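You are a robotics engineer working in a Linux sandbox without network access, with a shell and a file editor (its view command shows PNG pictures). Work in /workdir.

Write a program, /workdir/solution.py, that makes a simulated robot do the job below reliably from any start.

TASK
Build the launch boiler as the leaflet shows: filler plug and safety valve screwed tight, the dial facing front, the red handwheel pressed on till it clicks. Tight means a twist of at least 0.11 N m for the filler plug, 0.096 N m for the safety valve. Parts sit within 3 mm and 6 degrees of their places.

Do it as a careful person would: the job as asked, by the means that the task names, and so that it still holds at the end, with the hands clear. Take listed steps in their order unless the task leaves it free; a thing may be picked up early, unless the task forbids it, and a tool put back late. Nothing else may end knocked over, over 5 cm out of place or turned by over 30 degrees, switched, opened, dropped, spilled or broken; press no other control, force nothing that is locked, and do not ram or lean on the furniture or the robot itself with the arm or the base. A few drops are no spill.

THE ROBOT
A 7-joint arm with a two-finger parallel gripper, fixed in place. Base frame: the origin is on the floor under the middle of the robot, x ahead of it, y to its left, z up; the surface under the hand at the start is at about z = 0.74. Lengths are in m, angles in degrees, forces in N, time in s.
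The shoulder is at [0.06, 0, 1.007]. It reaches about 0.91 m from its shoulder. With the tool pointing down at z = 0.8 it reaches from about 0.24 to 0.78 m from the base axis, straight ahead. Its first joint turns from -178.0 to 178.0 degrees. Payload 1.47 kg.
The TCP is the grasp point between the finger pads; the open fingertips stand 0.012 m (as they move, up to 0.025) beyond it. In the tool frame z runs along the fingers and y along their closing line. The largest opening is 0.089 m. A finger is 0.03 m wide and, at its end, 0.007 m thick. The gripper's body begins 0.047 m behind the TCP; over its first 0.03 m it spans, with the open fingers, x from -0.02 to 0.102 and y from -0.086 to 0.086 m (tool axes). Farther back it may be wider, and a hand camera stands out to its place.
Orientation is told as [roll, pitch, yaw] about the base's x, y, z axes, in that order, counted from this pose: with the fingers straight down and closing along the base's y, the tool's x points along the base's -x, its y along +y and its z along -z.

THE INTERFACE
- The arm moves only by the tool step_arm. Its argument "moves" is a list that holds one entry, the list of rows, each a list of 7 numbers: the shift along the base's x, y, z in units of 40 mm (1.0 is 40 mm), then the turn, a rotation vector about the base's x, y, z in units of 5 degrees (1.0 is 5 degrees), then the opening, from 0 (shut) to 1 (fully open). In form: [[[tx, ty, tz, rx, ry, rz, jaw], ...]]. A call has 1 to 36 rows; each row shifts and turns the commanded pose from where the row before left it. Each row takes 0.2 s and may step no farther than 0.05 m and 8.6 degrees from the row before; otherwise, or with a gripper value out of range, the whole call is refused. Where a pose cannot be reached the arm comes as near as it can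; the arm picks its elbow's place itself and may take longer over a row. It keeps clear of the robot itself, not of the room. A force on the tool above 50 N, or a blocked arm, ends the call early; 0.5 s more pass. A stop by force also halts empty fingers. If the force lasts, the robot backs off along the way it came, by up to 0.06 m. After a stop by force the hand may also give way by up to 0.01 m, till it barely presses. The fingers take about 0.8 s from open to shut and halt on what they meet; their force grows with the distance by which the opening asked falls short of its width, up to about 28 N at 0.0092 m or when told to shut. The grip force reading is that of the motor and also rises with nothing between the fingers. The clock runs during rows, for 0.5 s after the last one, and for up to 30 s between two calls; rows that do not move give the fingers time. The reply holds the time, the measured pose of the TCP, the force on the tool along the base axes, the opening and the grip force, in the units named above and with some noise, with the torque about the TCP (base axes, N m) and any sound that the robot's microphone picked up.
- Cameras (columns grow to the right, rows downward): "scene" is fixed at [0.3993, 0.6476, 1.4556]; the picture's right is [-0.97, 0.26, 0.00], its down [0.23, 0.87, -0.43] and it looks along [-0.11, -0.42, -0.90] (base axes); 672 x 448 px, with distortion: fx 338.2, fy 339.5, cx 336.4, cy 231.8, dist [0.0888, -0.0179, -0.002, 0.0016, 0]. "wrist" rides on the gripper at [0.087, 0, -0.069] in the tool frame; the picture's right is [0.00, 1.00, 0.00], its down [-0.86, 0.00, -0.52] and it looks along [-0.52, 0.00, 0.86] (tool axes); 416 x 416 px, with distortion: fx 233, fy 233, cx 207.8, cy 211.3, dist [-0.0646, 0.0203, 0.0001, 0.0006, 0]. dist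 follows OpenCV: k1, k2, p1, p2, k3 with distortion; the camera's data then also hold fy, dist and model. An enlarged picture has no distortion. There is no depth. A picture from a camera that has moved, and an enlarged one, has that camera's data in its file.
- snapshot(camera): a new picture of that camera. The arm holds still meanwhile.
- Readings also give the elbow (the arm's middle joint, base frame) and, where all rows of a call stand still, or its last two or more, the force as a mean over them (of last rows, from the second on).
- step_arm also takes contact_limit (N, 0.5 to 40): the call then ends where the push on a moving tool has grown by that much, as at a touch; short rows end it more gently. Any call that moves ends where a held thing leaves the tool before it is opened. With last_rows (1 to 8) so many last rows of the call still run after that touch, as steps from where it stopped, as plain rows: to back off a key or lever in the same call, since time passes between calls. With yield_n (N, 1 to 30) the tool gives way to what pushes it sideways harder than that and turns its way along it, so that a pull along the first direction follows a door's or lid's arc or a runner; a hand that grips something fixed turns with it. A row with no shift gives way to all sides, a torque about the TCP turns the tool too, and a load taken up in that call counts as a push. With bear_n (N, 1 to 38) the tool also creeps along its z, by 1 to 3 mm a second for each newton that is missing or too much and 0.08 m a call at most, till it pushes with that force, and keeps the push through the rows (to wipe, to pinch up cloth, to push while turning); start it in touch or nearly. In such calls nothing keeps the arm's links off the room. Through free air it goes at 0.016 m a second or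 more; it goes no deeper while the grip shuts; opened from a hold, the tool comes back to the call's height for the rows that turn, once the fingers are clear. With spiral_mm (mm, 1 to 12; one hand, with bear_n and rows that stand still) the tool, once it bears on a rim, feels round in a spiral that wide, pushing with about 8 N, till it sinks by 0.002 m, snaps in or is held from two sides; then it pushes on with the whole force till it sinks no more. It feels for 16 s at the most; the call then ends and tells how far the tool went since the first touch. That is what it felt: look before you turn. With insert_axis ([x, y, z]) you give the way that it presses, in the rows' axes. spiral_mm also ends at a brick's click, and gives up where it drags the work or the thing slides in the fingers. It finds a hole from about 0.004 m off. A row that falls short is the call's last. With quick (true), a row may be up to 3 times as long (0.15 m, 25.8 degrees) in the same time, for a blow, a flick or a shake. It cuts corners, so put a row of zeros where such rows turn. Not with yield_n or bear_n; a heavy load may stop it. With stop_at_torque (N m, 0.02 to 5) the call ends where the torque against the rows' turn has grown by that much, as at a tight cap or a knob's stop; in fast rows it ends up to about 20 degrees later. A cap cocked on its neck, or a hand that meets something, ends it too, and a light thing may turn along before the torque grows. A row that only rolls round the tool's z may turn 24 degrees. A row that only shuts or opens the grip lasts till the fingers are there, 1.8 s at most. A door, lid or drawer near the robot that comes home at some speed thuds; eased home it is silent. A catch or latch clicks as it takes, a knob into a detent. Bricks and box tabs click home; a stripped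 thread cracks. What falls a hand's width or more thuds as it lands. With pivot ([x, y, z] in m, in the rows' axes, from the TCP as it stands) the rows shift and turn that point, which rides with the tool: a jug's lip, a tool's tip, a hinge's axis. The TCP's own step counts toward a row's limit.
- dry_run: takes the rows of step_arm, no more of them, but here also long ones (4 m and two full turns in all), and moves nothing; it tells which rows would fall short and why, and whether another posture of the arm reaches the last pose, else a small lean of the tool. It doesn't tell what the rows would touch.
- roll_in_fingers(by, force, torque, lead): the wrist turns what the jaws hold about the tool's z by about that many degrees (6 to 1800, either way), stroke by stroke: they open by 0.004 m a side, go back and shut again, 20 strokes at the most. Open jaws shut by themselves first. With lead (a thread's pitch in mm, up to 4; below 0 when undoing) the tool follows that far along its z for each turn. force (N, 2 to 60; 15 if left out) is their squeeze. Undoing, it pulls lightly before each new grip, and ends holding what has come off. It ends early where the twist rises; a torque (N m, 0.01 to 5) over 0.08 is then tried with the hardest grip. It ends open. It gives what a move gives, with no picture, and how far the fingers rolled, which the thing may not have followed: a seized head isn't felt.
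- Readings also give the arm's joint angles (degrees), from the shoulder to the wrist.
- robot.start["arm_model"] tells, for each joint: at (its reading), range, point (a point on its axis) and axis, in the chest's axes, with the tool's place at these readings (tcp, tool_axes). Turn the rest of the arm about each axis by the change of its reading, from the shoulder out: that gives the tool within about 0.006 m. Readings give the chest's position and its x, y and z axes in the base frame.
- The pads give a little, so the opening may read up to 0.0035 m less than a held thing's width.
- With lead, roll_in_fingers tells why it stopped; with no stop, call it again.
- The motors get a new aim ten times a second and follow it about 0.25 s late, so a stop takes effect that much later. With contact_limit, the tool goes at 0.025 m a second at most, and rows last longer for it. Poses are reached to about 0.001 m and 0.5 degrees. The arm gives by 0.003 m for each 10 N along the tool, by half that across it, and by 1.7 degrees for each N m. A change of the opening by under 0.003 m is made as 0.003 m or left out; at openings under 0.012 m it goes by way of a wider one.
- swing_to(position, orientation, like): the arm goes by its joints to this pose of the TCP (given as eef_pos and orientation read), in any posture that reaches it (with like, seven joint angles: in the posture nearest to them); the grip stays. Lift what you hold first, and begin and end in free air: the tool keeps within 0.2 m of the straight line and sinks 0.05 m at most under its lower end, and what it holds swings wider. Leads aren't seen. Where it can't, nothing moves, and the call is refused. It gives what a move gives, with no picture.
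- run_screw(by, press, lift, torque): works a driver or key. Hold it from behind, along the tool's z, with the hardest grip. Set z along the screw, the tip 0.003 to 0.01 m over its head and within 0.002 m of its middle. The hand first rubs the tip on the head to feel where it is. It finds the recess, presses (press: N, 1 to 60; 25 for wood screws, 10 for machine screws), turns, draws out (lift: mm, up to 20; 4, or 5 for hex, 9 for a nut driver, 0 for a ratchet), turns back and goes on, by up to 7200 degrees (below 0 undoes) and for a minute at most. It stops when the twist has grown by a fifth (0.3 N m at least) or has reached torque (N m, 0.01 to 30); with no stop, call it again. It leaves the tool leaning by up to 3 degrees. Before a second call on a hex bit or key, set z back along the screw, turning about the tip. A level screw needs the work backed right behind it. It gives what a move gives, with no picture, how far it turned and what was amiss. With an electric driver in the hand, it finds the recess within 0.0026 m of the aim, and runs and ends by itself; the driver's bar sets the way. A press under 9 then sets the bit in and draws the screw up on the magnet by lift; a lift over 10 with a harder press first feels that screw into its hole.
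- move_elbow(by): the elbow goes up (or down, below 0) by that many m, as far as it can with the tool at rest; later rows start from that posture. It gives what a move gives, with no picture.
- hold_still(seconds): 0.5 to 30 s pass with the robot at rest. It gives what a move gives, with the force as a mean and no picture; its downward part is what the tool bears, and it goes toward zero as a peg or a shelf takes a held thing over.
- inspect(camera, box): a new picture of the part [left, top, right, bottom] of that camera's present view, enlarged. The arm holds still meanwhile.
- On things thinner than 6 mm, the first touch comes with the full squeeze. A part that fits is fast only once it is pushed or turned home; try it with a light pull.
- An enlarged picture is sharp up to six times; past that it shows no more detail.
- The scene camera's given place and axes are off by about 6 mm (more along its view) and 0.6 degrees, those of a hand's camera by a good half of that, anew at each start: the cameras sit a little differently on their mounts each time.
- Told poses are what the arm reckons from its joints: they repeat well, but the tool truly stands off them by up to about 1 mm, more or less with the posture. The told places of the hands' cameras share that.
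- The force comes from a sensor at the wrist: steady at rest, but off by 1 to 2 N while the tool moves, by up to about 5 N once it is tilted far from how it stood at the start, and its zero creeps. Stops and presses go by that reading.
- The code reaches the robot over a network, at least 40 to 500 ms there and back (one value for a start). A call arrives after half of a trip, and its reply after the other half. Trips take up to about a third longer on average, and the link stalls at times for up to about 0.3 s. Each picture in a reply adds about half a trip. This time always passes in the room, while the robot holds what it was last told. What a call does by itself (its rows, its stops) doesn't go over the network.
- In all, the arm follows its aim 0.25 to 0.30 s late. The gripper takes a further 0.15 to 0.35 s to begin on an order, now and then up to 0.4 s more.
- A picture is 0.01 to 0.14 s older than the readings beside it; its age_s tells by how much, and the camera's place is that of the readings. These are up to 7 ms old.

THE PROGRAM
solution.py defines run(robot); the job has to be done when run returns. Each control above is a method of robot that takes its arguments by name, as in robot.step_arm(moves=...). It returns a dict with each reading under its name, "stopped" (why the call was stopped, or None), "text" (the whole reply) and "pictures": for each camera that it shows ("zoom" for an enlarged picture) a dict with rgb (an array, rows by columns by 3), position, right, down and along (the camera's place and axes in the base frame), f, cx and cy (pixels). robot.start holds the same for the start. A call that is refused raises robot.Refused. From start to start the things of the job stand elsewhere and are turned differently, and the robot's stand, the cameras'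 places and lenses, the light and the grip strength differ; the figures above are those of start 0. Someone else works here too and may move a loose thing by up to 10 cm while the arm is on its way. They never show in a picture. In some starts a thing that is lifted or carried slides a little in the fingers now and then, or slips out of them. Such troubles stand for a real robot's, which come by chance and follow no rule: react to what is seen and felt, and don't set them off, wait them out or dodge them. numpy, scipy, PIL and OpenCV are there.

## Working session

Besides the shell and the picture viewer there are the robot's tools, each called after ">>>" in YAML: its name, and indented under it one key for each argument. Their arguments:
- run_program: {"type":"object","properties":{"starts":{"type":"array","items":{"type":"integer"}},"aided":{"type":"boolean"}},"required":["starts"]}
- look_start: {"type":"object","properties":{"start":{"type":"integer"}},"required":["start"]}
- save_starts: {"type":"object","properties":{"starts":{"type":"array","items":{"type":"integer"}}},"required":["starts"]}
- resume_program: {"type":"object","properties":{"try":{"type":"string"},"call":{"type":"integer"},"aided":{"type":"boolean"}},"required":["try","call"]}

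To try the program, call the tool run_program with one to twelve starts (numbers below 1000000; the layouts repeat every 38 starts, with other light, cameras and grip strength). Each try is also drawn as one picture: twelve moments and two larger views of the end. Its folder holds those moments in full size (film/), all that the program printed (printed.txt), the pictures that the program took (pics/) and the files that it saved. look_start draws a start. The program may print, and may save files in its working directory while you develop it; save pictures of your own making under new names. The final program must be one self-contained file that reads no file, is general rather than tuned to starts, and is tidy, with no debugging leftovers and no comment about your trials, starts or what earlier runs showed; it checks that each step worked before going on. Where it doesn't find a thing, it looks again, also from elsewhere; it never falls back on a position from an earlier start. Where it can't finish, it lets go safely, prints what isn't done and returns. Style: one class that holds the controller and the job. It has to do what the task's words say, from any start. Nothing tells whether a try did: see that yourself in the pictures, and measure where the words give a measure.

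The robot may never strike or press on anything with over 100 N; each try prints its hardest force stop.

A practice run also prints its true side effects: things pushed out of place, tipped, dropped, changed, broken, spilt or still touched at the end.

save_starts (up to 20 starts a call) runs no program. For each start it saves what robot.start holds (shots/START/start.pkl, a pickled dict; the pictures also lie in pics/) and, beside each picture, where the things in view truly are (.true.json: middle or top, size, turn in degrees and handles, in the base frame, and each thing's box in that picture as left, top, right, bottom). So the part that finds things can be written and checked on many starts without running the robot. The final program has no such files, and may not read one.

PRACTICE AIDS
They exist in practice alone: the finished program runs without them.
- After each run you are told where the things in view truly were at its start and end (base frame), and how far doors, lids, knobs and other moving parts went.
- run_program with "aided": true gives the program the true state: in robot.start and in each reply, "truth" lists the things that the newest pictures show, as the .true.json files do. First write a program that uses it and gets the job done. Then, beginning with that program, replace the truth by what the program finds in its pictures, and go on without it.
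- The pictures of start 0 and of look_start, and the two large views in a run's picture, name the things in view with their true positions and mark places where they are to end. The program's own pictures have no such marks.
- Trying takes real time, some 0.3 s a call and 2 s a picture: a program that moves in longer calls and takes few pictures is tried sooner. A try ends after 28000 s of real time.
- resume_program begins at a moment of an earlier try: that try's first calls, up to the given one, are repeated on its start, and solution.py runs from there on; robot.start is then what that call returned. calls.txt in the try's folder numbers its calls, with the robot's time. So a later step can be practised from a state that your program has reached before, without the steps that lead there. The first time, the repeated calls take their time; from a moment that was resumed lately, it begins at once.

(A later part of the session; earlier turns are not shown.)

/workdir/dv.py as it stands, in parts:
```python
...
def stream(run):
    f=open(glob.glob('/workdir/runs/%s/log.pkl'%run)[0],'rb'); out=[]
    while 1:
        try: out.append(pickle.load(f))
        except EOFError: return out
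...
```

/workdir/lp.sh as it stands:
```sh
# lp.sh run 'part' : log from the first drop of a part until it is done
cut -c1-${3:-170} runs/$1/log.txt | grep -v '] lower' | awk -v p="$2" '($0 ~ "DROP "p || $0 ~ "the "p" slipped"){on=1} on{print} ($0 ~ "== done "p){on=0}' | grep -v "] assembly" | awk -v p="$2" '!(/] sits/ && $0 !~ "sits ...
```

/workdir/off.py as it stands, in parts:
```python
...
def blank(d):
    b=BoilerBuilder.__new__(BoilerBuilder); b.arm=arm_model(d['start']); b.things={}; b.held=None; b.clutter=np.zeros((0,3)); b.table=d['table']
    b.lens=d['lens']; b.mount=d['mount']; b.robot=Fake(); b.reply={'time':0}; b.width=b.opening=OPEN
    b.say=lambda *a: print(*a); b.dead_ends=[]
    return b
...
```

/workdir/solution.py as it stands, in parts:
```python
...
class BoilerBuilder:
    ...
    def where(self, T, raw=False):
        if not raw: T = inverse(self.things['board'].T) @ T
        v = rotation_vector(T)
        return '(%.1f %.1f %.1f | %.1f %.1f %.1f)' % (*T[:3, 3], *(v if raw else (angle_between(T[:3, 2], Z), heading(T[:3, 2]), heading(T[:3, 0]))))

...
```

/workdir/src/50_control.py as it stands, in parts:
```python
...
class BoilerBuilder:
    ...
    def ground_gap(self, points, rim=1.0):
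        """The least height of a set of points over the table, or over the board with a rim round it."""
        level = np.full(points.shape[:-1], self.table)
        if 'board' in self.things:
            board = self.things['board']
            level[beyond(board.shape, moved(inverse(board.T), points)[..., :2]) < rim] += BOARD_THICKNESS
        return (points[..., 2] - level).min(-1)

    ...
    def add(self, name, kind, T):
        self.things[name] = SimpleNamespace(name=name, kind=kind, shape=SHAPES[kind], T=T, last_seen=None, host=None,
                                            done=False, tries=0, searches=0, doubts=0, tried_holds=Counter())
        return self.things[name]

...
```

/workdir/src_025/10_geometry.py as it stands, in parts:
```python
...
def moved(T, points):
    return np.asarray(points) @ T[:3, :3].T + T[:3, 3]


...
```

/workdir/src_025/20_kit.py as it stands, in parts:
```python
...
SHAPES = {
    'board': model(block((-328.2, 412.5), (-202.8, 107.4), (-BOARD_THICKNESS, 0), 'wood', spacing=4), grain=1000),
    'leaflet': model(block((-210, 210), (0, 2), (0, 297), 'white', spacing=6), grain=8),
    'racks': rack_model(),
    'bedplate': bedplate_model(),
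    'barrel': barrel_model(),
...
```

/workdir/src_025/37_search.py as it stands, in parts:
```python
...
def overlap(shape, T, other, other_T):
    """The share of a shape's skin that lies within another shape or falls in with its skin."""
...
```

```bash
cd /workdir; grep -v '] lower' runs/025_start175/log.txt | cut -c1-190 | tail -32 | head -20; sh lp.sh 025_start175 'wick 2' | head -60
```

```text
[2413 3587s p487] hover (392.6 -200.7 1.0 | 0.2 29.7 55.8) s0.91 last 0.93
[2420 3599s p487] grip w29.6 of 30.0 28.2 [-0.5  0.5 -0.7] [ 0.1 -0.1]
[2424 3603s p487] stopped: stopped in row 4: the held thing left the tool; the commanded pose is now the measured one [-0.9  0.6 -0.8]
[2427 3610s p488] pitch? s0.44 vs 0.37 (0.2 -0.3 5.1 | -0.1 -2.8 -0.0)
[2427 3610s p488] in hand s0.37 (0.1 -0.6 6.3 | 0.0 -0.0 0.0)
[2428 3610s p489] assembly [-0.5 -0.6  0.5] yaw -0.07 bedplate [ 0.  0. -0.] s0.61 n98 barrel [-0.1 -0.1  0. ] s0.64 n630
[2431 3612s p490] in hand s0.46 (-0.1 0.1 5.3 | 0.0 0.0 -0.0)
[2432 3612s p491] assembly [0.1 0.1 0. ] yaw -0.06 bedplate [ 0.  0. -0.] s0.62 n102 barrel [-0.1 -0.   0. ] s0.67 n653
[2435 3615s p492] in hand s0.38 (0.1 0.8 0.3 | -0.0 0.0 -0.0)
[2436 3615s p493] assembly [0.1 0.1 0.2] yaw -0.04 bedplate [ 0.  0. -0.] s0.68 n107 barrel [-0.2 -0.   0. ] s0.67 n696
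CRASH ):
  File "solution.py", line 2333, in logged
    job(b)
    ~~~^^^
  File "solution.py", line 2375, in job
    return b.build()
           ~~~~~~~^^
  File "solution.py", line 2259, in build
    self.advance(part)
    ~~~~~~~~~~~~^^^^^^
[241 402s p52] DROP wick 2 (-97.7 32.6 138.3 | 0.4 -63.0 -89.8)
[242 403s p52] heard  thud
the wick 2 slipped out of the fingers
[264 443s p57] off by [-0.44  1.4   0.36 -0.    0.    0.  ]
[289 476s p61] found wick (-131.8 25.6 5.5 | 64.6 -162.1 65.0) s0.71 i0.49 o0.00
[297 503s p64] located wick 2 (-131.5 25.6 5.9 | 65.8 -162.1 66.3) s0.90 i0.29 o0.00 moved 0.3
[376 571s p79] found wick (-145.7 21.2 11.5 | 111.3 17.5 138.3) s0.74 i0.46 o0.00
[384 595s p82] located wick 2 (-145.5 21.1 13.0 | 114.3 17.9 141.7) s0.93 i0.33 o0.00 moved 1.1
[408 620s p86] off by [-1.45  0.44 -0.49  0.01 -0.    0.  ]
the wick 2 was not found
[534 762s p112] found wick (-131.5 25.7 5.9 | 68.6 -162.0 78.9) s0.78 i0.39 o0.00
[542 784s p115] located wick 2 (-145.5 21.3 13.2 | 114.3 17.9 141.7) s0.94 i0.31 o0.00 moved 1.0
the wick 2 was not found
[683 934s p145] found wick (-131.4 25.7 5.7 | 66.8 -162.6 76.3) s0.81 i0.43 o0.00
[691 957s p148] located wick 2 (-131.6 25.6 6.3 | 65.7 -162.1 66.2) s0.95 i0.30 o0.00 moved 0.8
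[769 1024s p163] found wick (-131.4 25.6 6.1 | 69.0 -162.9 78.7) s0.78 i0.46 o0.00
[777 1046s p166] located wick 2 (-145.4 21.2 13.0 | 114.2 17.9 141.6) s0.93 i0.29 o0.00 moved 0.7
the wick 2 was not found
[925 1211s p196] found wick (-131.2 25.7 6.1 | 69.5 -162.4 79.5) s0.81 i0.39 o0.00
[934 1234s p199] located wick 2 (-131.6 25.9 6.3 | 65.8 -162.1 75.9) s0.94 i0.22 o0.00 moved 0.7
the wick 2 was not found
[1071 1381s p229] found wick (-145.5 21.1 12.3 | 113.2 18.0 76.7) s0.79 i0.42 o0.00
[1079 1403s p232] located wick 2 (-145.5 21.2 13.1 | 114.2 17.9 75.7) s0.94 i0.30 o0.00 moved 0.7
[1131 1445s p242] off by [ 1.15 -0.9  -0.75 -0.01  0.   -0.  ]
[1160 1473s p247] found wick (-145.7 21.1 11.8 | 111.3 17.5 78.7) s0.75 i0.43 o0.00
[1168 1497s p250] located wick 2 (-145.5 21.2 13.0 | 114.2 17.9 75.8) s0.92 i0.31 o0.00 moved 0.9
the wick 2 was not found
[1297 1641s p275] off by [-0.38  1.44  0.37 -0.01  0.    0.01]
[1322 1668s p280] found wick (-145.6 21.1 11.8 | 111.0 18.2 138.5) s0.79 i0.38 o0.00
[1330 1689s p283] located wick 2 (-145.5 21.1 12.9 | 114.2 17.9 141.8) s0.93 i0.30 o0.00 moved 0.7
the wick 2 was not found
[1467 1836s p313] found wick (-145.5 21.1 12.2 | 113.1 17.9 76.9) s0.82 i0.37 o0.00
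[1474 1860s p315] off by [-1.26 -0.43 -0.77  0.01 -0.    0.  ]
[1476 1861s p316] located wick 2 (-145.4 21.3 13.0 | 114.2 17.9 75.7) s0.94 i0.28 o0.00 moved 0.7
[1555 1930s p331] found wick (-145.6 21.1 11.6 | 111.5 17.6 138.7) s0.76 i0.47 o0.00
[1563 1953s p334] located wick 2 (-131.5 25.8 6.5 | 65.8 -162.1 75.5) s0.95 i0.29 o0.00 moved 1.1
the wick 2 was not found
[1677 2096s p357] off by [-0.39  1.76 -0.02  0.    0.   -0.01]
[1714 2129s p364] found wick (-131.3 25.7 6.0 | 69.3 -162.8 79.1) s0.79 i0.35 o0.00
[1722 2152s p367] located wick 2 (-131.6 25.6 6.5 | 65.8 -162.1 75.8) s0.95 i0.36 o0.00 moved 0.9
[1722 2152s p367] plan wick 2 via cost 5.3 pitch 120 w12 open 25/25 tip [ 3.  -0.  20.1] lean 15 30
[1726 2188s p368] hover (-131.6 25.6 6.4 | 65.7 -162.1 75.7) s0.95 last 0.00
[1730 2195s p368] grip w12.1 of 12.0 27.5 [-0.9  0.6 -0.5] [ 0.  -0.3]
[1735 2204s p369] in hand s0.98 (-0.0 0.1 -0.5 | 0.0 -0.0 0.1)
[1759 2246s p371] off by [-0.34  0.68  1.33 -0.    0.   -0.  ]
[1762 2248s p372] located wick 2 (-274.2 -155.3 7.7 | 89.6 -135.6 42.7) s0.91 i0.67 o0.01 moved 1.7
[1762 2248s p372] plan wick 2 via cost 6.4 pitch 22 w12 open 25/25 tip [8.7 0.  2.8] lean 67 8
[1767 2280s p373] hover (-274.8 -155.3 6.4 | 89.8 -135.6 40.9) s0.85 last 0.81
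[1775 2292s p373] grip w12.1 of 12.0 27.8 [-1.2  0.7 -0.9] [-0.4  0.9]
[1781 2307s p374] in hand s0.90 (-0.0 0.3 -0.4 | 0.0 0.0 0.0)
[1808 2352s p377] located wick 2 (350.7 -99.0 1.4 | 0.4 4.6 45.0) s0.92 i0.59 o0.00 moved 1.7
[1808 2352s p377] plan wick 2 final cost 2.7 pitch 0 w12 open 25/25 tip [0. 0. 8.] lean 0 0
[1812 2369s p378] hover (350.7 -99.0 1.4 | 0.2 -28.7 45.0) s0.91 last 0.92
[1820 2381s p378] grip w12.1 of 12.0 27.3 [-0.6  0.5 -1.4] [ 0.3 -0.1]
[1825 2391s p379] in hand s0.90 (0.1 -0.2 0.3 | 0.0 -0.0 -0.0)
[1839 2410s p380] seated (-0.6 0.1 0.5 | -0.0 -0.1 0.2) [-0.5 -0.5  3.1]
[1849 2426s p382] sits wick 2 s0.89 n52 best 0.89 (0.1 -0.2 -0.2 | 0.4 0.7 0.7)
[1849 2426s p382] == done wick 2 cpu 674 rss 313
```

```bash
cd /workdir && sh lp.sh 025_start167 bend 150 | grep -v "in hand\|pitch?\|off by" | head -90
```

```text
[1493 2692s p329] DROP bend (174.8 -40.2 136.7 | 1.2 -103.5 179.9)
[1494 2694s p329] heard  thud
the bend slipped out of the fingers
[1570 2778s p361] found bend (213.1 -6.3 4.2 | 91.0 -36.1 53.9) s0.61 i0.73 o0.02
[1578 2811s p364] located bend (213.9 -7.7 5.2 | 96.7 -35.1 55.1) s0.76 i0.84 o0.01 moved 2.0
[1578 2811s p364] plan bend via cost 4.5 pitch -98 w52 open 65/65 tip [-0.  -2.3 22.3] lean 2 8
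[1585 2852s p365] hover (213.6 -8.1 5.6 | 96.9 -35.0 55.2) s0.68 last 0.55
[1590 2860s p365] touch down (-0.1 0.4 -1.2 | -0.2 0.2 -0.3) [0.5 1.4 2.9]
[1591 2862s p365] grip w51.4 of 51.5 28.0 [0.5 1.2 2.7] [0.1 0.8]
[1624 2913s p369] located bend (334.2 -83.9 5.9 | 96.3 -45.3 44.8) s0.75 i0.84 o0.00 moved 2.8
[1624 2913s p369] plan bend via cost 8.5 pitch -30 w46 open 59/59 tip [-0.   8.6 15.9] lean 66 30
[1628 2925s p370] hover (334.2 -84.1 6.2 | 96.6 -45.3 44.8) s0.71 last 0.63
[1637 2939s p370] touch down (0.2 0.3 -0.9 | 0.2 0.1 -0.2) [0.3 1.2 2.8]
[1638 2941s p370] grip w44.0 of 46.0 23.5 [0.4 1.3 3.3] [-0.2  0.7]
[1642 2946s p370] stopped: stopped in row 8: the held thing left the tool; the commanded pose is now the measured one [0.2 1.3 2.2]
the bend slipped out of the fingers
[1699 3004s p399] found bend (303.9 -87.2 8.4 | 97.0 -48.1 42.1) s0.57 i0.72 o0.00
[1707 3031s p402] located bend (304.8 -87.2 6.6 | 97.1 -49.9 40.1) s0.65 i0.84 o0.00 moved 1.9
[1707 3031s p402] plan bend via cost 8.8 pitch -38 w46 open 59/59 tip [-0.   7.5 19.9] lean 60 37
[1711 3043s p403] hover (304.9 -87.5 6.7 | 96.8 -50.0 40.1) s0.63 last 0.54
[1720 3056s p403] touch down (-0.5 0.6 -0.1 | 0.3 -0.0 0.4) [0.  1.6 2.6]
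[1721 3059s p403] grip w44.0 of 46.0 22.9 [0.2 1.6 2.9] [ 0.5 -0.4]
[1761 3117s p407] located bend (296.7 -169.2 6.7 | 1.3 -97.2 -179.3) s0.84 i0.81 o0.03 moved 2.7
[1761 3117s p407] plan bend final cost 0.9 pitch 0 w6 open 19/19 tip [ 0.  0. 19.] lean 1 0
[1765 3126s p408] hover (296.7 -169.6 7.3 | 1.6 -98.8 -179.3) s0.70 last 0.51
[1773 3139s p408] grip w5.6 of 6.0 26.6 [0.7 1.3 4.7] [0.2 0. ]
[1777 3144s p408] DROP bend (230.0 -99.5 98.2 | 1.5 -88.7 -179.2)
the bend slipped out of the fingers
[1847 3227s p440] found bend (78.2 -67.4 12.1 | 92.7 -4.8 84.1) s0.57 i0.74 o0.01
[1855 3264s p443] located bend (78.9 -67.2 11.5 | 96.3 -3.6 84.3) s0.75 i0.80 o0.00 moved 2.3
[1855 3264s p443] push (55.4 -70.5 35.1 | 160.0 75.0 165.0) (113.3 -86.0 35.0 | 160.0 75.0 165.0)
[1900 3362s p449] found bend (77.3 -66.8 11.0 | 93.3 -5.6 83.1) s0.55 i0.64 o0.00
[1907 3386s p452] located bend (79.2 -67.1 11.4 | 96.2 -3.7 84.2) s0.76 i0.80 o0.00 moved 2.2
[1907 3386s p452] push (55.7 -70.4 34.9 | 160.0 75.0 165.0) (113.6 -86.0 34.9 | 160.0 75.0 165.0)
[1950 3481s p458] found bend (78.0 -67.7 13.8 | 97.1 -4.0 83.3) s0.62 i0.75 o0.00
[1957 3515s p461] located bend (78.9 -67.3 11.2 | 96.4 -3.7 84.2) s0.74 i0.80 o0.00 moved 2.5
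[1957 3515s p461] push (55.3 -70.7 34.7 | 160.0 75.0 165.0) (113.3 -86.2 34.7 | 160.0 75.0 165.0)
[2005 3606s p467] found bend (77.6 -66.8 11.9 | 95.5 -5.1 82.5) s0.59 i0.73 o0.00
[2012 3629s p470] located bend (78.9 -67.3 11.5 | 96.1 -3.6 84.3) s0.75 i0.81 o0.00 moved 1.4
[2012 3629s p470] push (55.3 -70.6 35.0 | 160.0 75.0 165.0) (113.3 -86.1 35.0 | 160.0 75.0 165.0)
[2057 3716s p476] found bend (77.2 -66.8 11.0 | 93.6 -5.4 83.2) s0.56 i0.70 o0.00
[2064 3738s p479] located bend (79.2 -67.3 11.1 | 96.2 -3.8 84.2) s0.75 i0.80 o0.00 moved 2.2
[2064 3738s p479] push (55.6 -70.7 34.7 | 160.0 75.0 165.0) (113.6 -86.2 34.7 | 160.0 75.0 165.0)
[2109 3832s p485] found bend (78.2 -67.7 13.4 | 97.0 -4.0 83.2) s0.62 i0.75 o0.00
[2116 3852s p488] located bend (79.0 -67.2 11.3 | 96.4 -3.6 84.1) s0.73 i0.80 o0.00 moved 2.1
[2116 3852s p488] push (79.8 -70.7 36.9 | 130.0 165.0 165.0) (137.8 -86.2 36.9 | 130.0 165.0 165.0)
[2161 3951s p494] found bend (78.0 -67.1 11.1 | 94.1 -5.6 82.9) s0.55 i0.66 o0.00
[2168 3974s p497] located bend (79.6 -67.4 11.4 | 96.6 -3.8 84.0) s0.73 i0.80 o0.00 moved 1.9
[2168 3974s p497] push (56.1 -70.7 34.8 | 160.0 75.0 165.0) (114.1 -86.3 34.8 | 160.0 75.0 165.0)
[2213 4066s p503] found bend (78.7 -68.0 13.9 | 97.3 -4.2 83.1) s0.60 i0.75 o0.00
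[2220 4096s p506] located bend (79.3 -67.5 10.9 | 96.5 -3.7 84.1) s0.76 i0.82 o0.00 moved 2.7
[2220 4096s p506] push (80.1 -71.0 36.8 | 130.0 165.0 165.0) (138.1 -86.5 36.7 | 130.0 165.0 165.0)
[2267 4190s p512] found bend (82.0 -67.7 13.6 | 99.1 -6.5 79.8) s0.60 i0.74 o0.00
[2276 4218s p515] located bend (82.8 -67.8 12.7 | 98.7 -6.0 81.1) s0.72 i0.81 o0.00 moved 1.1
[2276 4218s p515] push (60.0 -72.3 35.0 | 160.0 75.0 165.0) (118.0 -87.9 35.0 | 160.0 75.0 165.0)
[2322 4309s p521] found bend (81.6 -67.6 12.1 | 96.9 -7.0 80.4) s0.58 i0.72 o0.00
[2329 4333s p524] located bend (82.8 -67.7 12.5 | 98.7 -6.0 81.1) s0.70 i0.81 o0.00 moved 1.3
[2329 4333s p524] push (60.0 -72.2 34.8 | 160.0 75.0 165.0) (117.9 -87.8 34.8 | 160.0 75.0 165.0)
[2369 4426s p530] found bend (82.4 -68.2 13.1 | 98.0 -6.3 80.5) s0.60 i0.75 o0.00
[2376 4450s p533] located bend (83.1 -67.8 11.6 | 98.3 -5.8 81.4) s0.77 i0.80 o0.00 moved 1.9
[2376 4450s p533] push (70.3 -65.8 37.5 | 155.0 120.0 -60.0) (128.3 -81.3 37.5 | 155.0 120.0 -60.0)
[2424 4562s p539] found bend (86.7 -62.8 14.0 | 100.5 -17.2 68.9) s0.59 i0.70 o0.00
[2431 4582s p542] located bend (87.6 -62.9 13.3 | 100.6 -16.1 70.3) s0.74 i0.82 o0.00 moved 1.3
[2431 4582s p542] push (62.0 -75.9 34.2 | 160.0 90.0 -180.0) (82.0 -75.9 34.2 | 160.0 90.0 -180.0)
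[2477 4681s p548] found bend (87.7 -62.4 13.7 | 89.2 -20.3 70.0) s0.54 i0.61 o0.04
[2484 4706s p551] located bend (87.7 -62.6 12.4 | 93.9 -17.9 70.7) s0.61 i0.72 o0.04 moved 3.5
[2484 4706s p551] push (64.5 -72.4 36.0 | 160.0 75.0 165.0) (122.5 -87.9 36.0 | 160.0 75.0 165.0)
[2530 4799s p557] found bend (86.8 -62.6 14.3 | 101.6 -17.0 68.3) s0.63 i0.73 o0.00
[2537 4820s p560] located bend (87.3 -62.7 14.1 | 101.8 -16.4 69.7) s0.68 i0.83 o0.00 moved 0.7
[2537 4820s p560] push (156.1 -75.8 34.2 | 160.0 90.0 0.0) (136.1 -75.8 34.2 | 160.0 90.0 0.0)
[2585 4933s p566] found bend (73.6 -74.1 12.9 | 92.5 -4.2 85.2) s0.52 i0.66 o0.03
[2593 4960s p569] located bend (72.9 -73.5 10.0 | 95.8 -2.2 86.0) s0.65 i0.75 o0.00 moved 4.6
[2593 4960s p569] push (70.8 -68.1 36.3 | 130.0 150.0 150.0) (122.8 -98.1 36.3 | 130.0 150.0 150.0)
[2634 5041s p575] found bend (74.6 -75.4 13.4 | 100.4 -2.8 83.5) s0.62 i0.75 o0.00
[2642 5064s p578] located bend (74.9 -75.3 12.9 | 100.7 -2.5 84.3) s0.69 i0.81 o0.00 moved 0.7
[2642 5064s p578] push (73.1 -70.4 36.8 | 130.0 150.0 150.0) (125.1 -100.4 36.8 | 130.0 150.0 150.0)
[2688 5144s p584] found bend (75.3 -74.8 12.5 | 92.4 -4.5 84.7) s0.50 i0.68 o0.03
[2695 5168s p587] located bend (75.6 -75.1 11.2 | 92.6 -3.2 85.9) s0.62 i0.69 o0.06 moved 1.5
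[2695 5168s p587] push (51.7 -77.8 26.7 | 160.0 75.0 165.0) (109.7 -93.3 26.7 | 160.0 75.0 165.0)
[2739 5244s p593] found bend (83.9 -83.7 8.6 | 100.0 2.7 92.6) s0.55 i0.73 o0.01
[2746 5271s p596] located bend (83.8 -83.1 5.2 | 96.0 2.2 92.2) s0.74 i0.80 o0.01 moved 1.8
[2746 5271s p596] push (59.5 -77.0 29.9 | 160.0 75.0 165.0) (117.4 -92.5 29.9 | 160.0 75.0 165.0)
[2792 5345s p602] found bend (83.6 -83.3 6.6 | 97.8 2.9 93.3) s0.60 i0.76 o0.01
[2799 5365s p605] located bend (84.0 -83.0 5.3 | 96.1 2.2 92.2) s0.77 i0.80 o0.01 moved 0.8
[2799 5365s p605] push (59.7 -76.9 30.0 | 160.0 75.0 165.0) (117.7 -92.4 30.0 | 160.0 75.0 165.0)
GAVE UP the bend could not be put in its place
[2812 5398s p608] located funnel (90.4 102.3 0.9 | 0.2 -157.5 44.0) s0.88 i0.88 o0.12 moved 1.0
[2812 5398s p608] plan funnel final cost 1.0 pitch 8 w22 open 35/35 tip [-1.8  0.  49. ] lean 7 7
[2816 5408s p609] hover (90.2 102.4 0.7 | 0.3 -152.2 44.0) s0.85 last 0.84
[2823 5419s p609] grip w22.9 of 22.4 28.0 [ 1.1 -0.6  4.6] [-0.  -0.3]
```

```bash
cd /workdir && sh lp.sh 025_start170 separator 150 | grep -v "in hand\|pitch?\|off by" | head -16; echo; sh lp.sh 025_start172 plug 150 | grep -v "in hand\|pitch?\|off by" | head -70
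```

```text
[1101 2210s p222] DROP separator (-175.0 54.4 98.2 | 0.1 50.9 -79.5)
the separator slipped out of the fingers
[1156 2271s p250] found separator (-197.7 54.5 24.3 | 90.7 -175.9 95.1) s0.70 i0.83 o0.03
[1164 2293s p253] located separator (-198.1 53.7 24.2 | 90.6 -175.6 95.2) s0.94 i0.97 o0.04 moved 1.0
[1164 2293s p253] plan separator final cost 5.0 pitch 75 w36 open 49/49 tip [-6.2  0.  38.7] lean 22 75
[1168 2308s p254] hover (-197.9 54.0 24.6 | 90.4 -175.7 94.9) s0.91 last 0.89
[1172 2316s p254] grip w35.6 of 36.0 22.2 [ 0.5  1.2 -0.3] [0.3 0.3]
[1175 2321s p254] DROP separator (-198.1 52.5 96.9 | 91.0 -175.7 -89.4)
the separator slipped out of the fingers
[1229 2390s p282] found separator (-280.4 188.6 7.8 | 91.4 -0.8 88.2) s0.64 i0.83 o0.00
[1237 2409s p285] located separator (-219.4 186.7 5.8 | 90.0 177.8 87.9) s0.90 i0.89 o0.00 moved 1.6
there is no grip for the separator
[1248 2463s p288] located separator (-219.4 186.6 5.8 | 90.0 177.8 87.8) s0.93 i0.90 o0.00 moved 0.1
there is no grip for the separator
[1257 2515s p291] located separator (-219.4 186.7 5.7 | 90.0 177.9 87.9) s0.90 i0.90 o0.00 moved 0.2
there is no grip for the separator

[658 1140s p125] DROP plug (235.4 -24.6 91.0 | 1.3 65.8 164.8)
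[659 1141s p125] heard  thud
the plug slipped out of the fingers
[729 1221s p150] found plug (255.3 55.8 10.7 | 90.0 -113.8 -23.8) s0.89 i0.96 o0.03
[737 1245s p153] located plug (254.0 56.7 11.9 | 90.0 -113.5 -23.5) s0.91 i0.87 o0.04 moved 1.9
[737 1245s p153] plan plug final cost 9.3 pitch 82 w22 open 26/35 tip [-7.1 -0.  30.2] lean 8 83
[741 1264s p154] hover (254.7 56.0 12.0 | 89.9 -113.6 -23.3) s0.90 last 0.91
[746 1272s p154] grip w21.9 of 22.0 27.4 [-0.1 -0.7  0. ] [-0.3 -0. ]
[748 1275s p154] travel: no clear way 143.8 [ 37.  34. -16.  98.  13.  42.  -6.] 0
[752 1284s p154] travel: no clear way 212.1 [36. 10. -0. 88. -2. 75. 15.] 0
[756 1291s p154] travel: no clear way 212.7 [36. 10. -0. 88. -2. 75. 15.] 0
[756 1291s p154] DROP plug (122.0 31.1 310.8 | 90.0 -113.6 154.6)
[757 1295s p154] heard  thud
the plug slipped out of the fingers
[822 1369s p179] found plug (237.9 -98.6 -10.0 | 20.7 93.1 42.9) s0.64 i0.52 o0.09
[830 1394s p182] located plug (239.4 -92.9 33.7 | 176.9 17.8 128.6) s0.45 i0.59 o0.06 moved 22.7
[830 1394s p182] plan plug via cost 5.2 pitch 142 w22 open 35/35 tip [ 4.2  0.  22. ] lean 35 52
[835 1418s p183] hover (239.4 -92.9 33.7 | 176.8 13.0 128.6) s0.41 last 0.33
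the plug is no longer there
[852 1443s p186] found plug (238.8 -88.1 -11.2 | 17.8 -105.0 44.2) s0.57 i0.54 o0.11
[860 1465s p189] located plug (237.0 -86.7 -10.2 | 18.8 -86.2 44.7) s0.67 i0.51 o0.11 moved 1.6
[860 1465s p189] plan plug final cost 4.7 pitch 15 w22 open 35/35 tip [-0.7 -0.  16. ] lean 9 15
[864 1478s p190] hover (237.1 -87.0 -10.1 | 18.4 -87.0 44.7) s0.57 last 0.48
[872 1491s p190] grip w16.0 of 22.0 18.5 [-1.  -0.9  5.2] [-0.2 -0.1]
the fingers missed the plug
[883 1514s p193] located plug (236.3 -86.6 -9.8 | 19.0 -80.9 62.6) s0.67 i0.50 o0.11 moved 1.9
there is no grip for the plug
[893 1565s p196] located plug (234.0 -93.5 23.9 | 148.3 11.4 165.9) s0.63 i0.56 o0.14 moved 14.4
[893 1565s p196] plan plug via cost 4.9 pitch 135 w22 open 35/35 tip [ 4.   0.  21.1] lean 16 45
[898 1592s p197] hover (233.9 -93.5 24.0 | 148.5 8.8 165.8) s0.50 last 0.32
the plug is no longer there
[937 1652s p203] found plug (236.7 -97.4 -10.6 | 17.0 85.7 44.1) s0.67 i0.50 o0.11
[945 1676s p206] located plug (239.9 -91.4 31.5 | 164.7 -143.3 126.8) s0.55 i0.53 o0.06 moved 21.0
[945 1676s p206] plan plug via cost 5.8 pitch 150 w22 open 35/35 tip [ 7.3  0.  22.3] lean 22 60
[950 1704s p207] hover (240.0 -91.3 31.2 | 165.2 -142.1 126.9) s0.48 last 0.33
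the plug is no longer there
[986 1769s p213] found plug (236.7 -88.8 -10.4 | 15.3 -87.4 44.7) s0.66 i0.56 o0.12
[993 1784s p216] located plug (240.0 -91.7 28.7 | 167.7 -168.7 125.2) s0.58 i0.55 o0.07 moved 17.8
[993 1784s p216] plan plug via cost 6.5 pitch 158 w22 open 35/35 tip [ 9.1  0.  20.3] lean 12 68
[997 1805s p217] hover (240.0 -91.7 29.3 | 168.0 -169.0 125.2) s0.57 last 0.54
[1005 1817s p217] grip w16.0 of 22.0 17.6 [ 2.  -2.5  0.3] [-0.3 -0.7]
the fingers missed the plug
[1017 1847s p220] located plug (239.6 -90.8 29.0 | 168.1 -153.4 170.4) s0.59 i0.59 o0.10 moved 0.4
[1017 1847s p220] plan plug via cost 7.1 pitch 150 w22 open 35/35 tip [ 7.3  0.  22.3] lean 18 60
[1021 1868s p221] hover (239.5 -90.6 29.3 | 168.0 -148.6 170.5) s0.53 last 0.47
[1025 1875s p221] grip w16.0 of 22.0 18.0 [-1.9 -2.3  0.7] [-0.1  0.3]
the fingers missed the plug
[1037 1907s p224] located plug (239.7 -90.7 29.1 | 165.8 -150.4 -143.8) s0.57 i0.58 o0.10 moved 0.3
[1037 1907s p224] plan plug via cost 6.9 pitch 135 w22 open 35/35 tip [ 2.6 -0.  19.7] lean 31 45
[1042 1937s p225] hover (239.6 -91.1 29.2 | 165.7 -152.1 -143.8) s0.57 last 0.61
[1046 1944s p225] grip w18.0 of 22.0 20.2 [ 0.2 -0.5  0. ] [-0. -0.]
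the fingers missed the plug
[1057 1965s p228] located plug (235.0 -92.9 19.6 | 160.9 26.4 -148.8) s0.64 i0.52 o0.11 moved 9.4
there is no grip for the plug
[1066 1993s p231] located plug (234.4 -92.9 19.3 | 160.0 17.9 -148.7) s0.60 i0.51 o0.10 moved 0.6
there is no grip for the plug
[1075 2044s p234] located plug (233.8 -92.5 20.8 | 151.3 8.7 166.6) s0.63 i0.56 o0.13 moved 2.4
[1075 2044s p234] plan plug via cost 6.1 pitch 142 w22 open 35/35 tip [ 7.   0.  21.6] lean 9 52
[1080 2070s p235] hover (233.8 -92.4 20.7 | 151.1 8.8 166.5) s0.57 last 0.44
[1088 2081s p235] grip w18.4 of 22.0 22.5 [-0.6 -1.5  0.1] [ 0.1 -0.5]
the fingers missed the plug
[1098 2097s p238] located plug (234.2 -91.3 22.2 | 156.3 -7.3 8.6) s0.60 i0.55 o0.12 moved 1.1
[1098 2097s p238] plan plug via cost 6.2 pitch 98 w22 open 35/35 tip [-5.4  0.  -0.4] lean 59 8
[1102 2120s p239] hover (234.0 -91.2 22.4 | 156.1 -7.7 8.6) s0.57 last 0.62
[1110 2131s p239] grip w16.3 of 22.0 17.7 [-0.6 -0.8  2.6] [0.1 0.3]
the fingers missed the plug
[1124 2165s p242] located plug (234.7 -91.7 23.9 | 159.3 -5.2 -7.3) s0.57 i0.56 o0.11 moved 0.7
[1124 2165s p242] plan plug via cost 7.3 pitch 150 w22 open 35/35 tip [ 8.3  0.  20.6] lean 11 60
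[1129 2193s p243] hover (234.5 -92.1 24.2 | 159.2 -4.4 -7.3) s0.50 last 0.34
the plug is no longer there
```

```bash
cd /workdir && cat > t54.py <<'E'
from off import *
import os
res=[]
for run in sorted(r for r in os.listdir('runs') if r.startswith(('024','025'))):
    S=stream(run); K=[x for x in S if 'picture' in x]; last={}; d=S[-1]
    for k in K:
        th=k['things']
        if 'racks' not in th: continue
        b=blank(d)
        for name,T in th.items(): b.add(name,name.rstrip(' 12'),T)
        name=k['tag']
        T=th.get(name)
        if T is None or k['held'] or (name in last and np.allclose(last[name],T,atol=0.5)): continue
        last[name]=T; sh=SHAPES[name.rstrip(' 12')]
        ov=[(max(overlap(sh,T,t.shape,t.T),overlap(t.shape,t.T,sh,T)),t.name) for t in b.things.values() if t.T is not None and t.name not in (name,'board') and np.linalg.norm(moved(t.T,t.shape.middle)-moved(T,sh.middle))<t.shape.reach+sh.reach]
        g=b.ground_gap(moved(T,sh.cloud),-3)
        o=max(ov,default=(0,''))
        if o[0]>0.08 or g<-3.5: print(run[4:],k['n'],name,b.where(T),'%.2f %s'%o,'g%.1f'%g)
E
python t54.py | awk '{print}' | cut -c1-130 | head -100
```

```text
start157 467 funnel top (89.4 -0.5 178.5 | 0.0 56.0 -0.1) 0.09 funnel g178.5
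start158 231 dial (305.1 -22.2 -4.3 | 4.4 -175.6 0.8) 0.05 racks g-4.7
start158 358 bend (293.6 -166.0 -3.4 | 13.7 1.6 179.3) 0.07 racks g-8.8
start158 372 bend (131.2 0.9 79.0 | 7.5 -16.2 1.2) 0.11 separator top g76.1
start158 432 bend (-264.1 -151.0 3.3 | 97.5 -1.5 88.6) 0.00 racks g-5.9
start158 499 funnel top (90.4 -1.0 178.4 | 0.0 -133.7 165.1) 0.09 funnel g178.4
start163 232 dial (-369.7 27.6 -15.3 | 47.8 89.2 86.7) 0.00  g-6.4
start163 235 dial (-367.9 26.9 -13.6 | 47.3 89.6 88.2) 0.00  g-4.6
start163 239 dial (-366.0 27.1 -13.8 | 49.6 92.0 91.5) 0.00  g-5.0
start163 243 dial (-380.1 44.1 34.9 | 163.4 -0.3 93.7) 0.00  g-4.5
start163 334 wheel (60.4 -47.1 10.6 | 102.1 -88.9 -11.0) 0.36 bedplate g-6.5
start164 189 dial (324.5 -21.7 -4.5 | 31.7 -177.4 -178.9) 0.00 racks g-6.6
start164 347 funnel top (89.9 -0.3 177.8 | 0.1 82.8 14.7) 0.09 funnel g177.8
start165 326 separator top (-13.7 40.3 9.5 | 85.2 -90.0 89.7) 0.34 bedplate g-8.9
start165 389 separator top (-17.7 40.0 6.1 | 85.3 -90.7 89.5) 0.41 bedplate g-12.2
start165 392 separator top (-18.2 14.5 6.9 | 93.1 89.5 89.6) 0.46 bedplate g-12.7
start165 422 separator top (200.8 -19.3 14.5 | 64.2 179.5 91.0) 0.09 bedplate g0.4
start165 459 separator top (-26.4 41.0 19.4 | 84.7 -89.7 89.4) 0.22 shield 1 g1.2
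start167 329 bend (296.6 -164.7 -1.6 | 1.3 -85.4 -179.6) 0.10 racks g-1.7
start167 558 bend (86.8 -62.6 14.3 | 101.6 -17.0 68.3) 0.00 racks g-3.8
start168 307 bend (296.9 -163.7 -1.7 | 1.1 -63.7 0.2) 0.12 racks g-1.9
start168 340 bend (297.3 -164.0 -1.7 | 1.1 -112.5 179.2) 0.11 racks g-1.9
start168 373 bend (297.2 -164.0 -1.8 | 0.5 -113.6 179.6) 0.12 racks g-1.9
start169 398 bend (298.8 -164.9 -1.6 | 0.7 113.5 -179.7) 0.11 racks g-1.7
start169 417 funnel top (89.3 1.2 177.8 | 0.1 103.6 0.4) 0.09 funnel g177.8
start171 715 funnel top (89.5 1.2 178.1 | 0.1 -88.5 -104.5) 0.09 funnel g178.1
start172 180 plug (237.9 -98.6 -10.0 | 20.7 93.1 42.9) 0.41 racks g-11.9
start172 183 plug (239.4 -92.9 33.7 | 176.9 17.8 128.6) 0.53 valve g11.2
start172 187 plug (238.8 -88.1 -11.2 | 17.8 -105.0 44.2) 0.44 racks g-12.9
start172 190 plug (237.0 -86.7 -10.2 | 18.8 -86.2 44.7) 0.45 racks g-12.0
start172 191 plug (237.1 -87.0 -8.1 | 18.4 -87.0 62.4) 0.43 racks g-9.8
start172 194 plug (236.3 -86.6 -9.8 | 19.0 -80.9 62.6) 0.45 racks g-11.6
start172 197 plug (234.0 -93.5 23.9 | 148.3 11.4 165.9) 0.48 valve g-0.6
start172 204 plug (236.7 -97.4 -10.6 | 17.0 85.7 44.1) 0.43 racks g-12.2
start172 207 plug (239.9 -91.4 31.5 | 164.7 -143.3 126.8) 0.47 valve g7.4
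start172 214 plug (236.7 -88.8 -10.4 | 15.3 -87.4 44.7) 0.42 racks g-11.9
start172 217 plug (240.0 -91.7 28.7 | 167.7 -168.7 125.2) 0.44 valve g4.9
start172 218 plug (240.0 -91.7 29.3 | 168.0 -169.0 170.2) 0.44 valve g5.5
start172 221 plug (239.6 -90.8 29.0 | 168.1 -153.4 170.4) 0.46 valve g5.3
start172 222 plug (239.5 -90.6 29.3 | 168.0 -148.6 -143.8) 0.44 valve g5.5
start172 229 plug (235.0 -92.9 19.6 | 160.9 26.4 -148.8) 0.43 racks g-4.7
start172 235 plug (233.8 -92.5 20.8 | 151.3 8.7 166.6) 0.40 valve g-3.7
start172 236 plug (233.7 -92.4 22.7 | 151.1 8.8 8.7) 0.45 valve g-1.8
start172 239 plug (234.2 -91.3 22.2 | 156.3 -7.3 8.6) 0.45 valve g-2.4
start172 240 plug (234.0 -91.2 24.4 | 156.1 -7.7 -7.3) 0.48 valve g-0.2
start172 243 plug (234.7 -91.7 23.9 | 159.3 -5.2 -7.3) 0.46 valve g-0.5
start172 250 plug (233.9 -90.2 -9.7 | 15.4 -51.8 45.1) 0.39 racks g-11.1
start172 253 plug (238.9 -93.2 31.0 | 171.4 -173.3 125.2) 0.50 valve g7.7
start172 257 plug (239.2 -92.6 30.8 | 170.9 -156.0 125.5) 0.50 valve g7.4
start172 258 plug (239.2 -92.1 30.6 | 170.7 -162.9 -99.1) 0.50 valve g7.2
start172 261 plug (238.9 -92.6 31.7 | 171.7 -145.0 -99.0) 0.50 valve g8.4
start172 262 plug (239.1 -92.8 32.1 | 172.1 -147.5 170.4) 0.49 valve g8.8
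start172 266 plug (238.9 -93.0 31.6 | 172.6 -156.7 -67.5) 0.49 valve g8.4
start172 269 plug (239.0 -92.2 30.7 | 170.2 -150.5 -68.2) 0.50 valve g7.1
start172 276 plug (236.1 -97.5 -10.4 | 16.9 79.9 44.2) 0.43 racks g-12.0
start172 279 plug (234.0 -93.3 23.5 | 152.8 8.0 166.6) 0.47 valve g-1.1
start172 358 separator (3.6 111.2 18.3 | 78.7 -82.3 21.4) 0.19 plug g1.8
start172 405 separator top (-24.8 41.8 21.6 | 84.0 -90.7 7.0) 0.23 shield 1 g3.5
start172 483 separator top (-20.6 41.7 21.0 | 83.6 -91.3 7.0) 0.23 shield 1 g2.9
start172 531 separator top (173.4 7.8 -0.3 | 116.3 0.2 116.6) 0.11 bedplate g-22.6
start172 564 separator top (-24.8 41.7 20.1 | 83.8 -91.3 6.7) 0.21 shield 1 g2.0
start172 600 separator top (-21.8 21.8 38.2 | 107.3 77.7 14.8) 0.14 shield 1 g16.5
start172 648 separator top (-23.7 41.8 19.5 | 83.7 -92.0 6.1) 0.20 shield 1 g1.4
start172 681 separator top (178.3 8.9 9.3 | 112.9 0.0 113.5) 0.12 bedplate g-12.8
start172 729 separator top (-26.8 41.5 23.3 | 84.4 -88.8 8.4) 0.25 shield 1 g5.1
start172 762 separator top (-15.9 41.5 34.0 | 92.2 -89.6 -1.9) 0.34 shield 1 g14.6
start172 810 separator top (-24.8 41.4 18.8 | 83.7 -91.3 6.9) 0.20 shield 1 g0.7
start172 828 separator top (21.6 41.9 26.1 | 83.4 -92.0 6.5) 0.27 shield 1 g8.1
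start172 846 separator top (179.2 8.0 11.5 | 113.1 -0.0 113.6) 0.10 bedplate g-10.6
start172 864 separator top (175.9 8.0 3.9 | 113.3 0.2 113.9) 0.13 bedplate g-18.2
start172 903 separator top (-20.7 41.7 20.9 | 83.6 -91.2 7.0) 0.23 shield 1 g2.8
start172 936 separator top (178.2 8.1 8.9 | 113.1 -0.0 113.6) 0.12 bedplate g-13.2
start172 954 separator top (173.5 6.2 -0.0 | 116.1 0.4 116.5) 0.11 bedplate g-22.3
start173 407 bend (297.4 -164.3 -2.0 | 1.0 -96.6 -0.4) 0.09 racks g-2.1
start173 440 bend (297.2 -163.9 -1.9 | 1.1 -69.9 -179.6) 0.11 racks g-2.1
start174 274 bend (297.0 -164.4 -1.1 | 1.2 -54.3 0.3) 0.10 racks g-1.4
start175 458 barrel (28.8 -146.4 34.3 | 168.7 91.5 0.2) 0.00 racks g-11.1
```

```bash
cd /workdir && wc -l src/*.py dev/*.py && ls runs | tail -15
```

```text
   218 src/10_geometry.py
   199 src/20_kit.py
   172 src/25_robot.py
   191 src/30_vision.py
    76 src/35_finding.py
   328 src/37_search.py
  1097 src/50_control.py
    93 dev/base.py
    21 dev/e1.py
    41 dev/e2.py
    29 dev/e3.py
    26 dev/e4.py
    59 dev/keep.py
    24 dev/resume.py
     4 dev/run_all.py
    17 dev/run_close.py
    34 dev/run_drop.py
    51 dev/run_many.py
     9 dev/run_survey.py
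    35 dev/x1.py
    14 dev/x2.py
    22 dev/x3.py
  2760 total
024_start162
024_start163
024_start164
024_start165
024_start166
025_start167
025_start168
025_start169
025_start170
025_start171
025_start172
025_start173
025_start174
025_start175
025_start176
```

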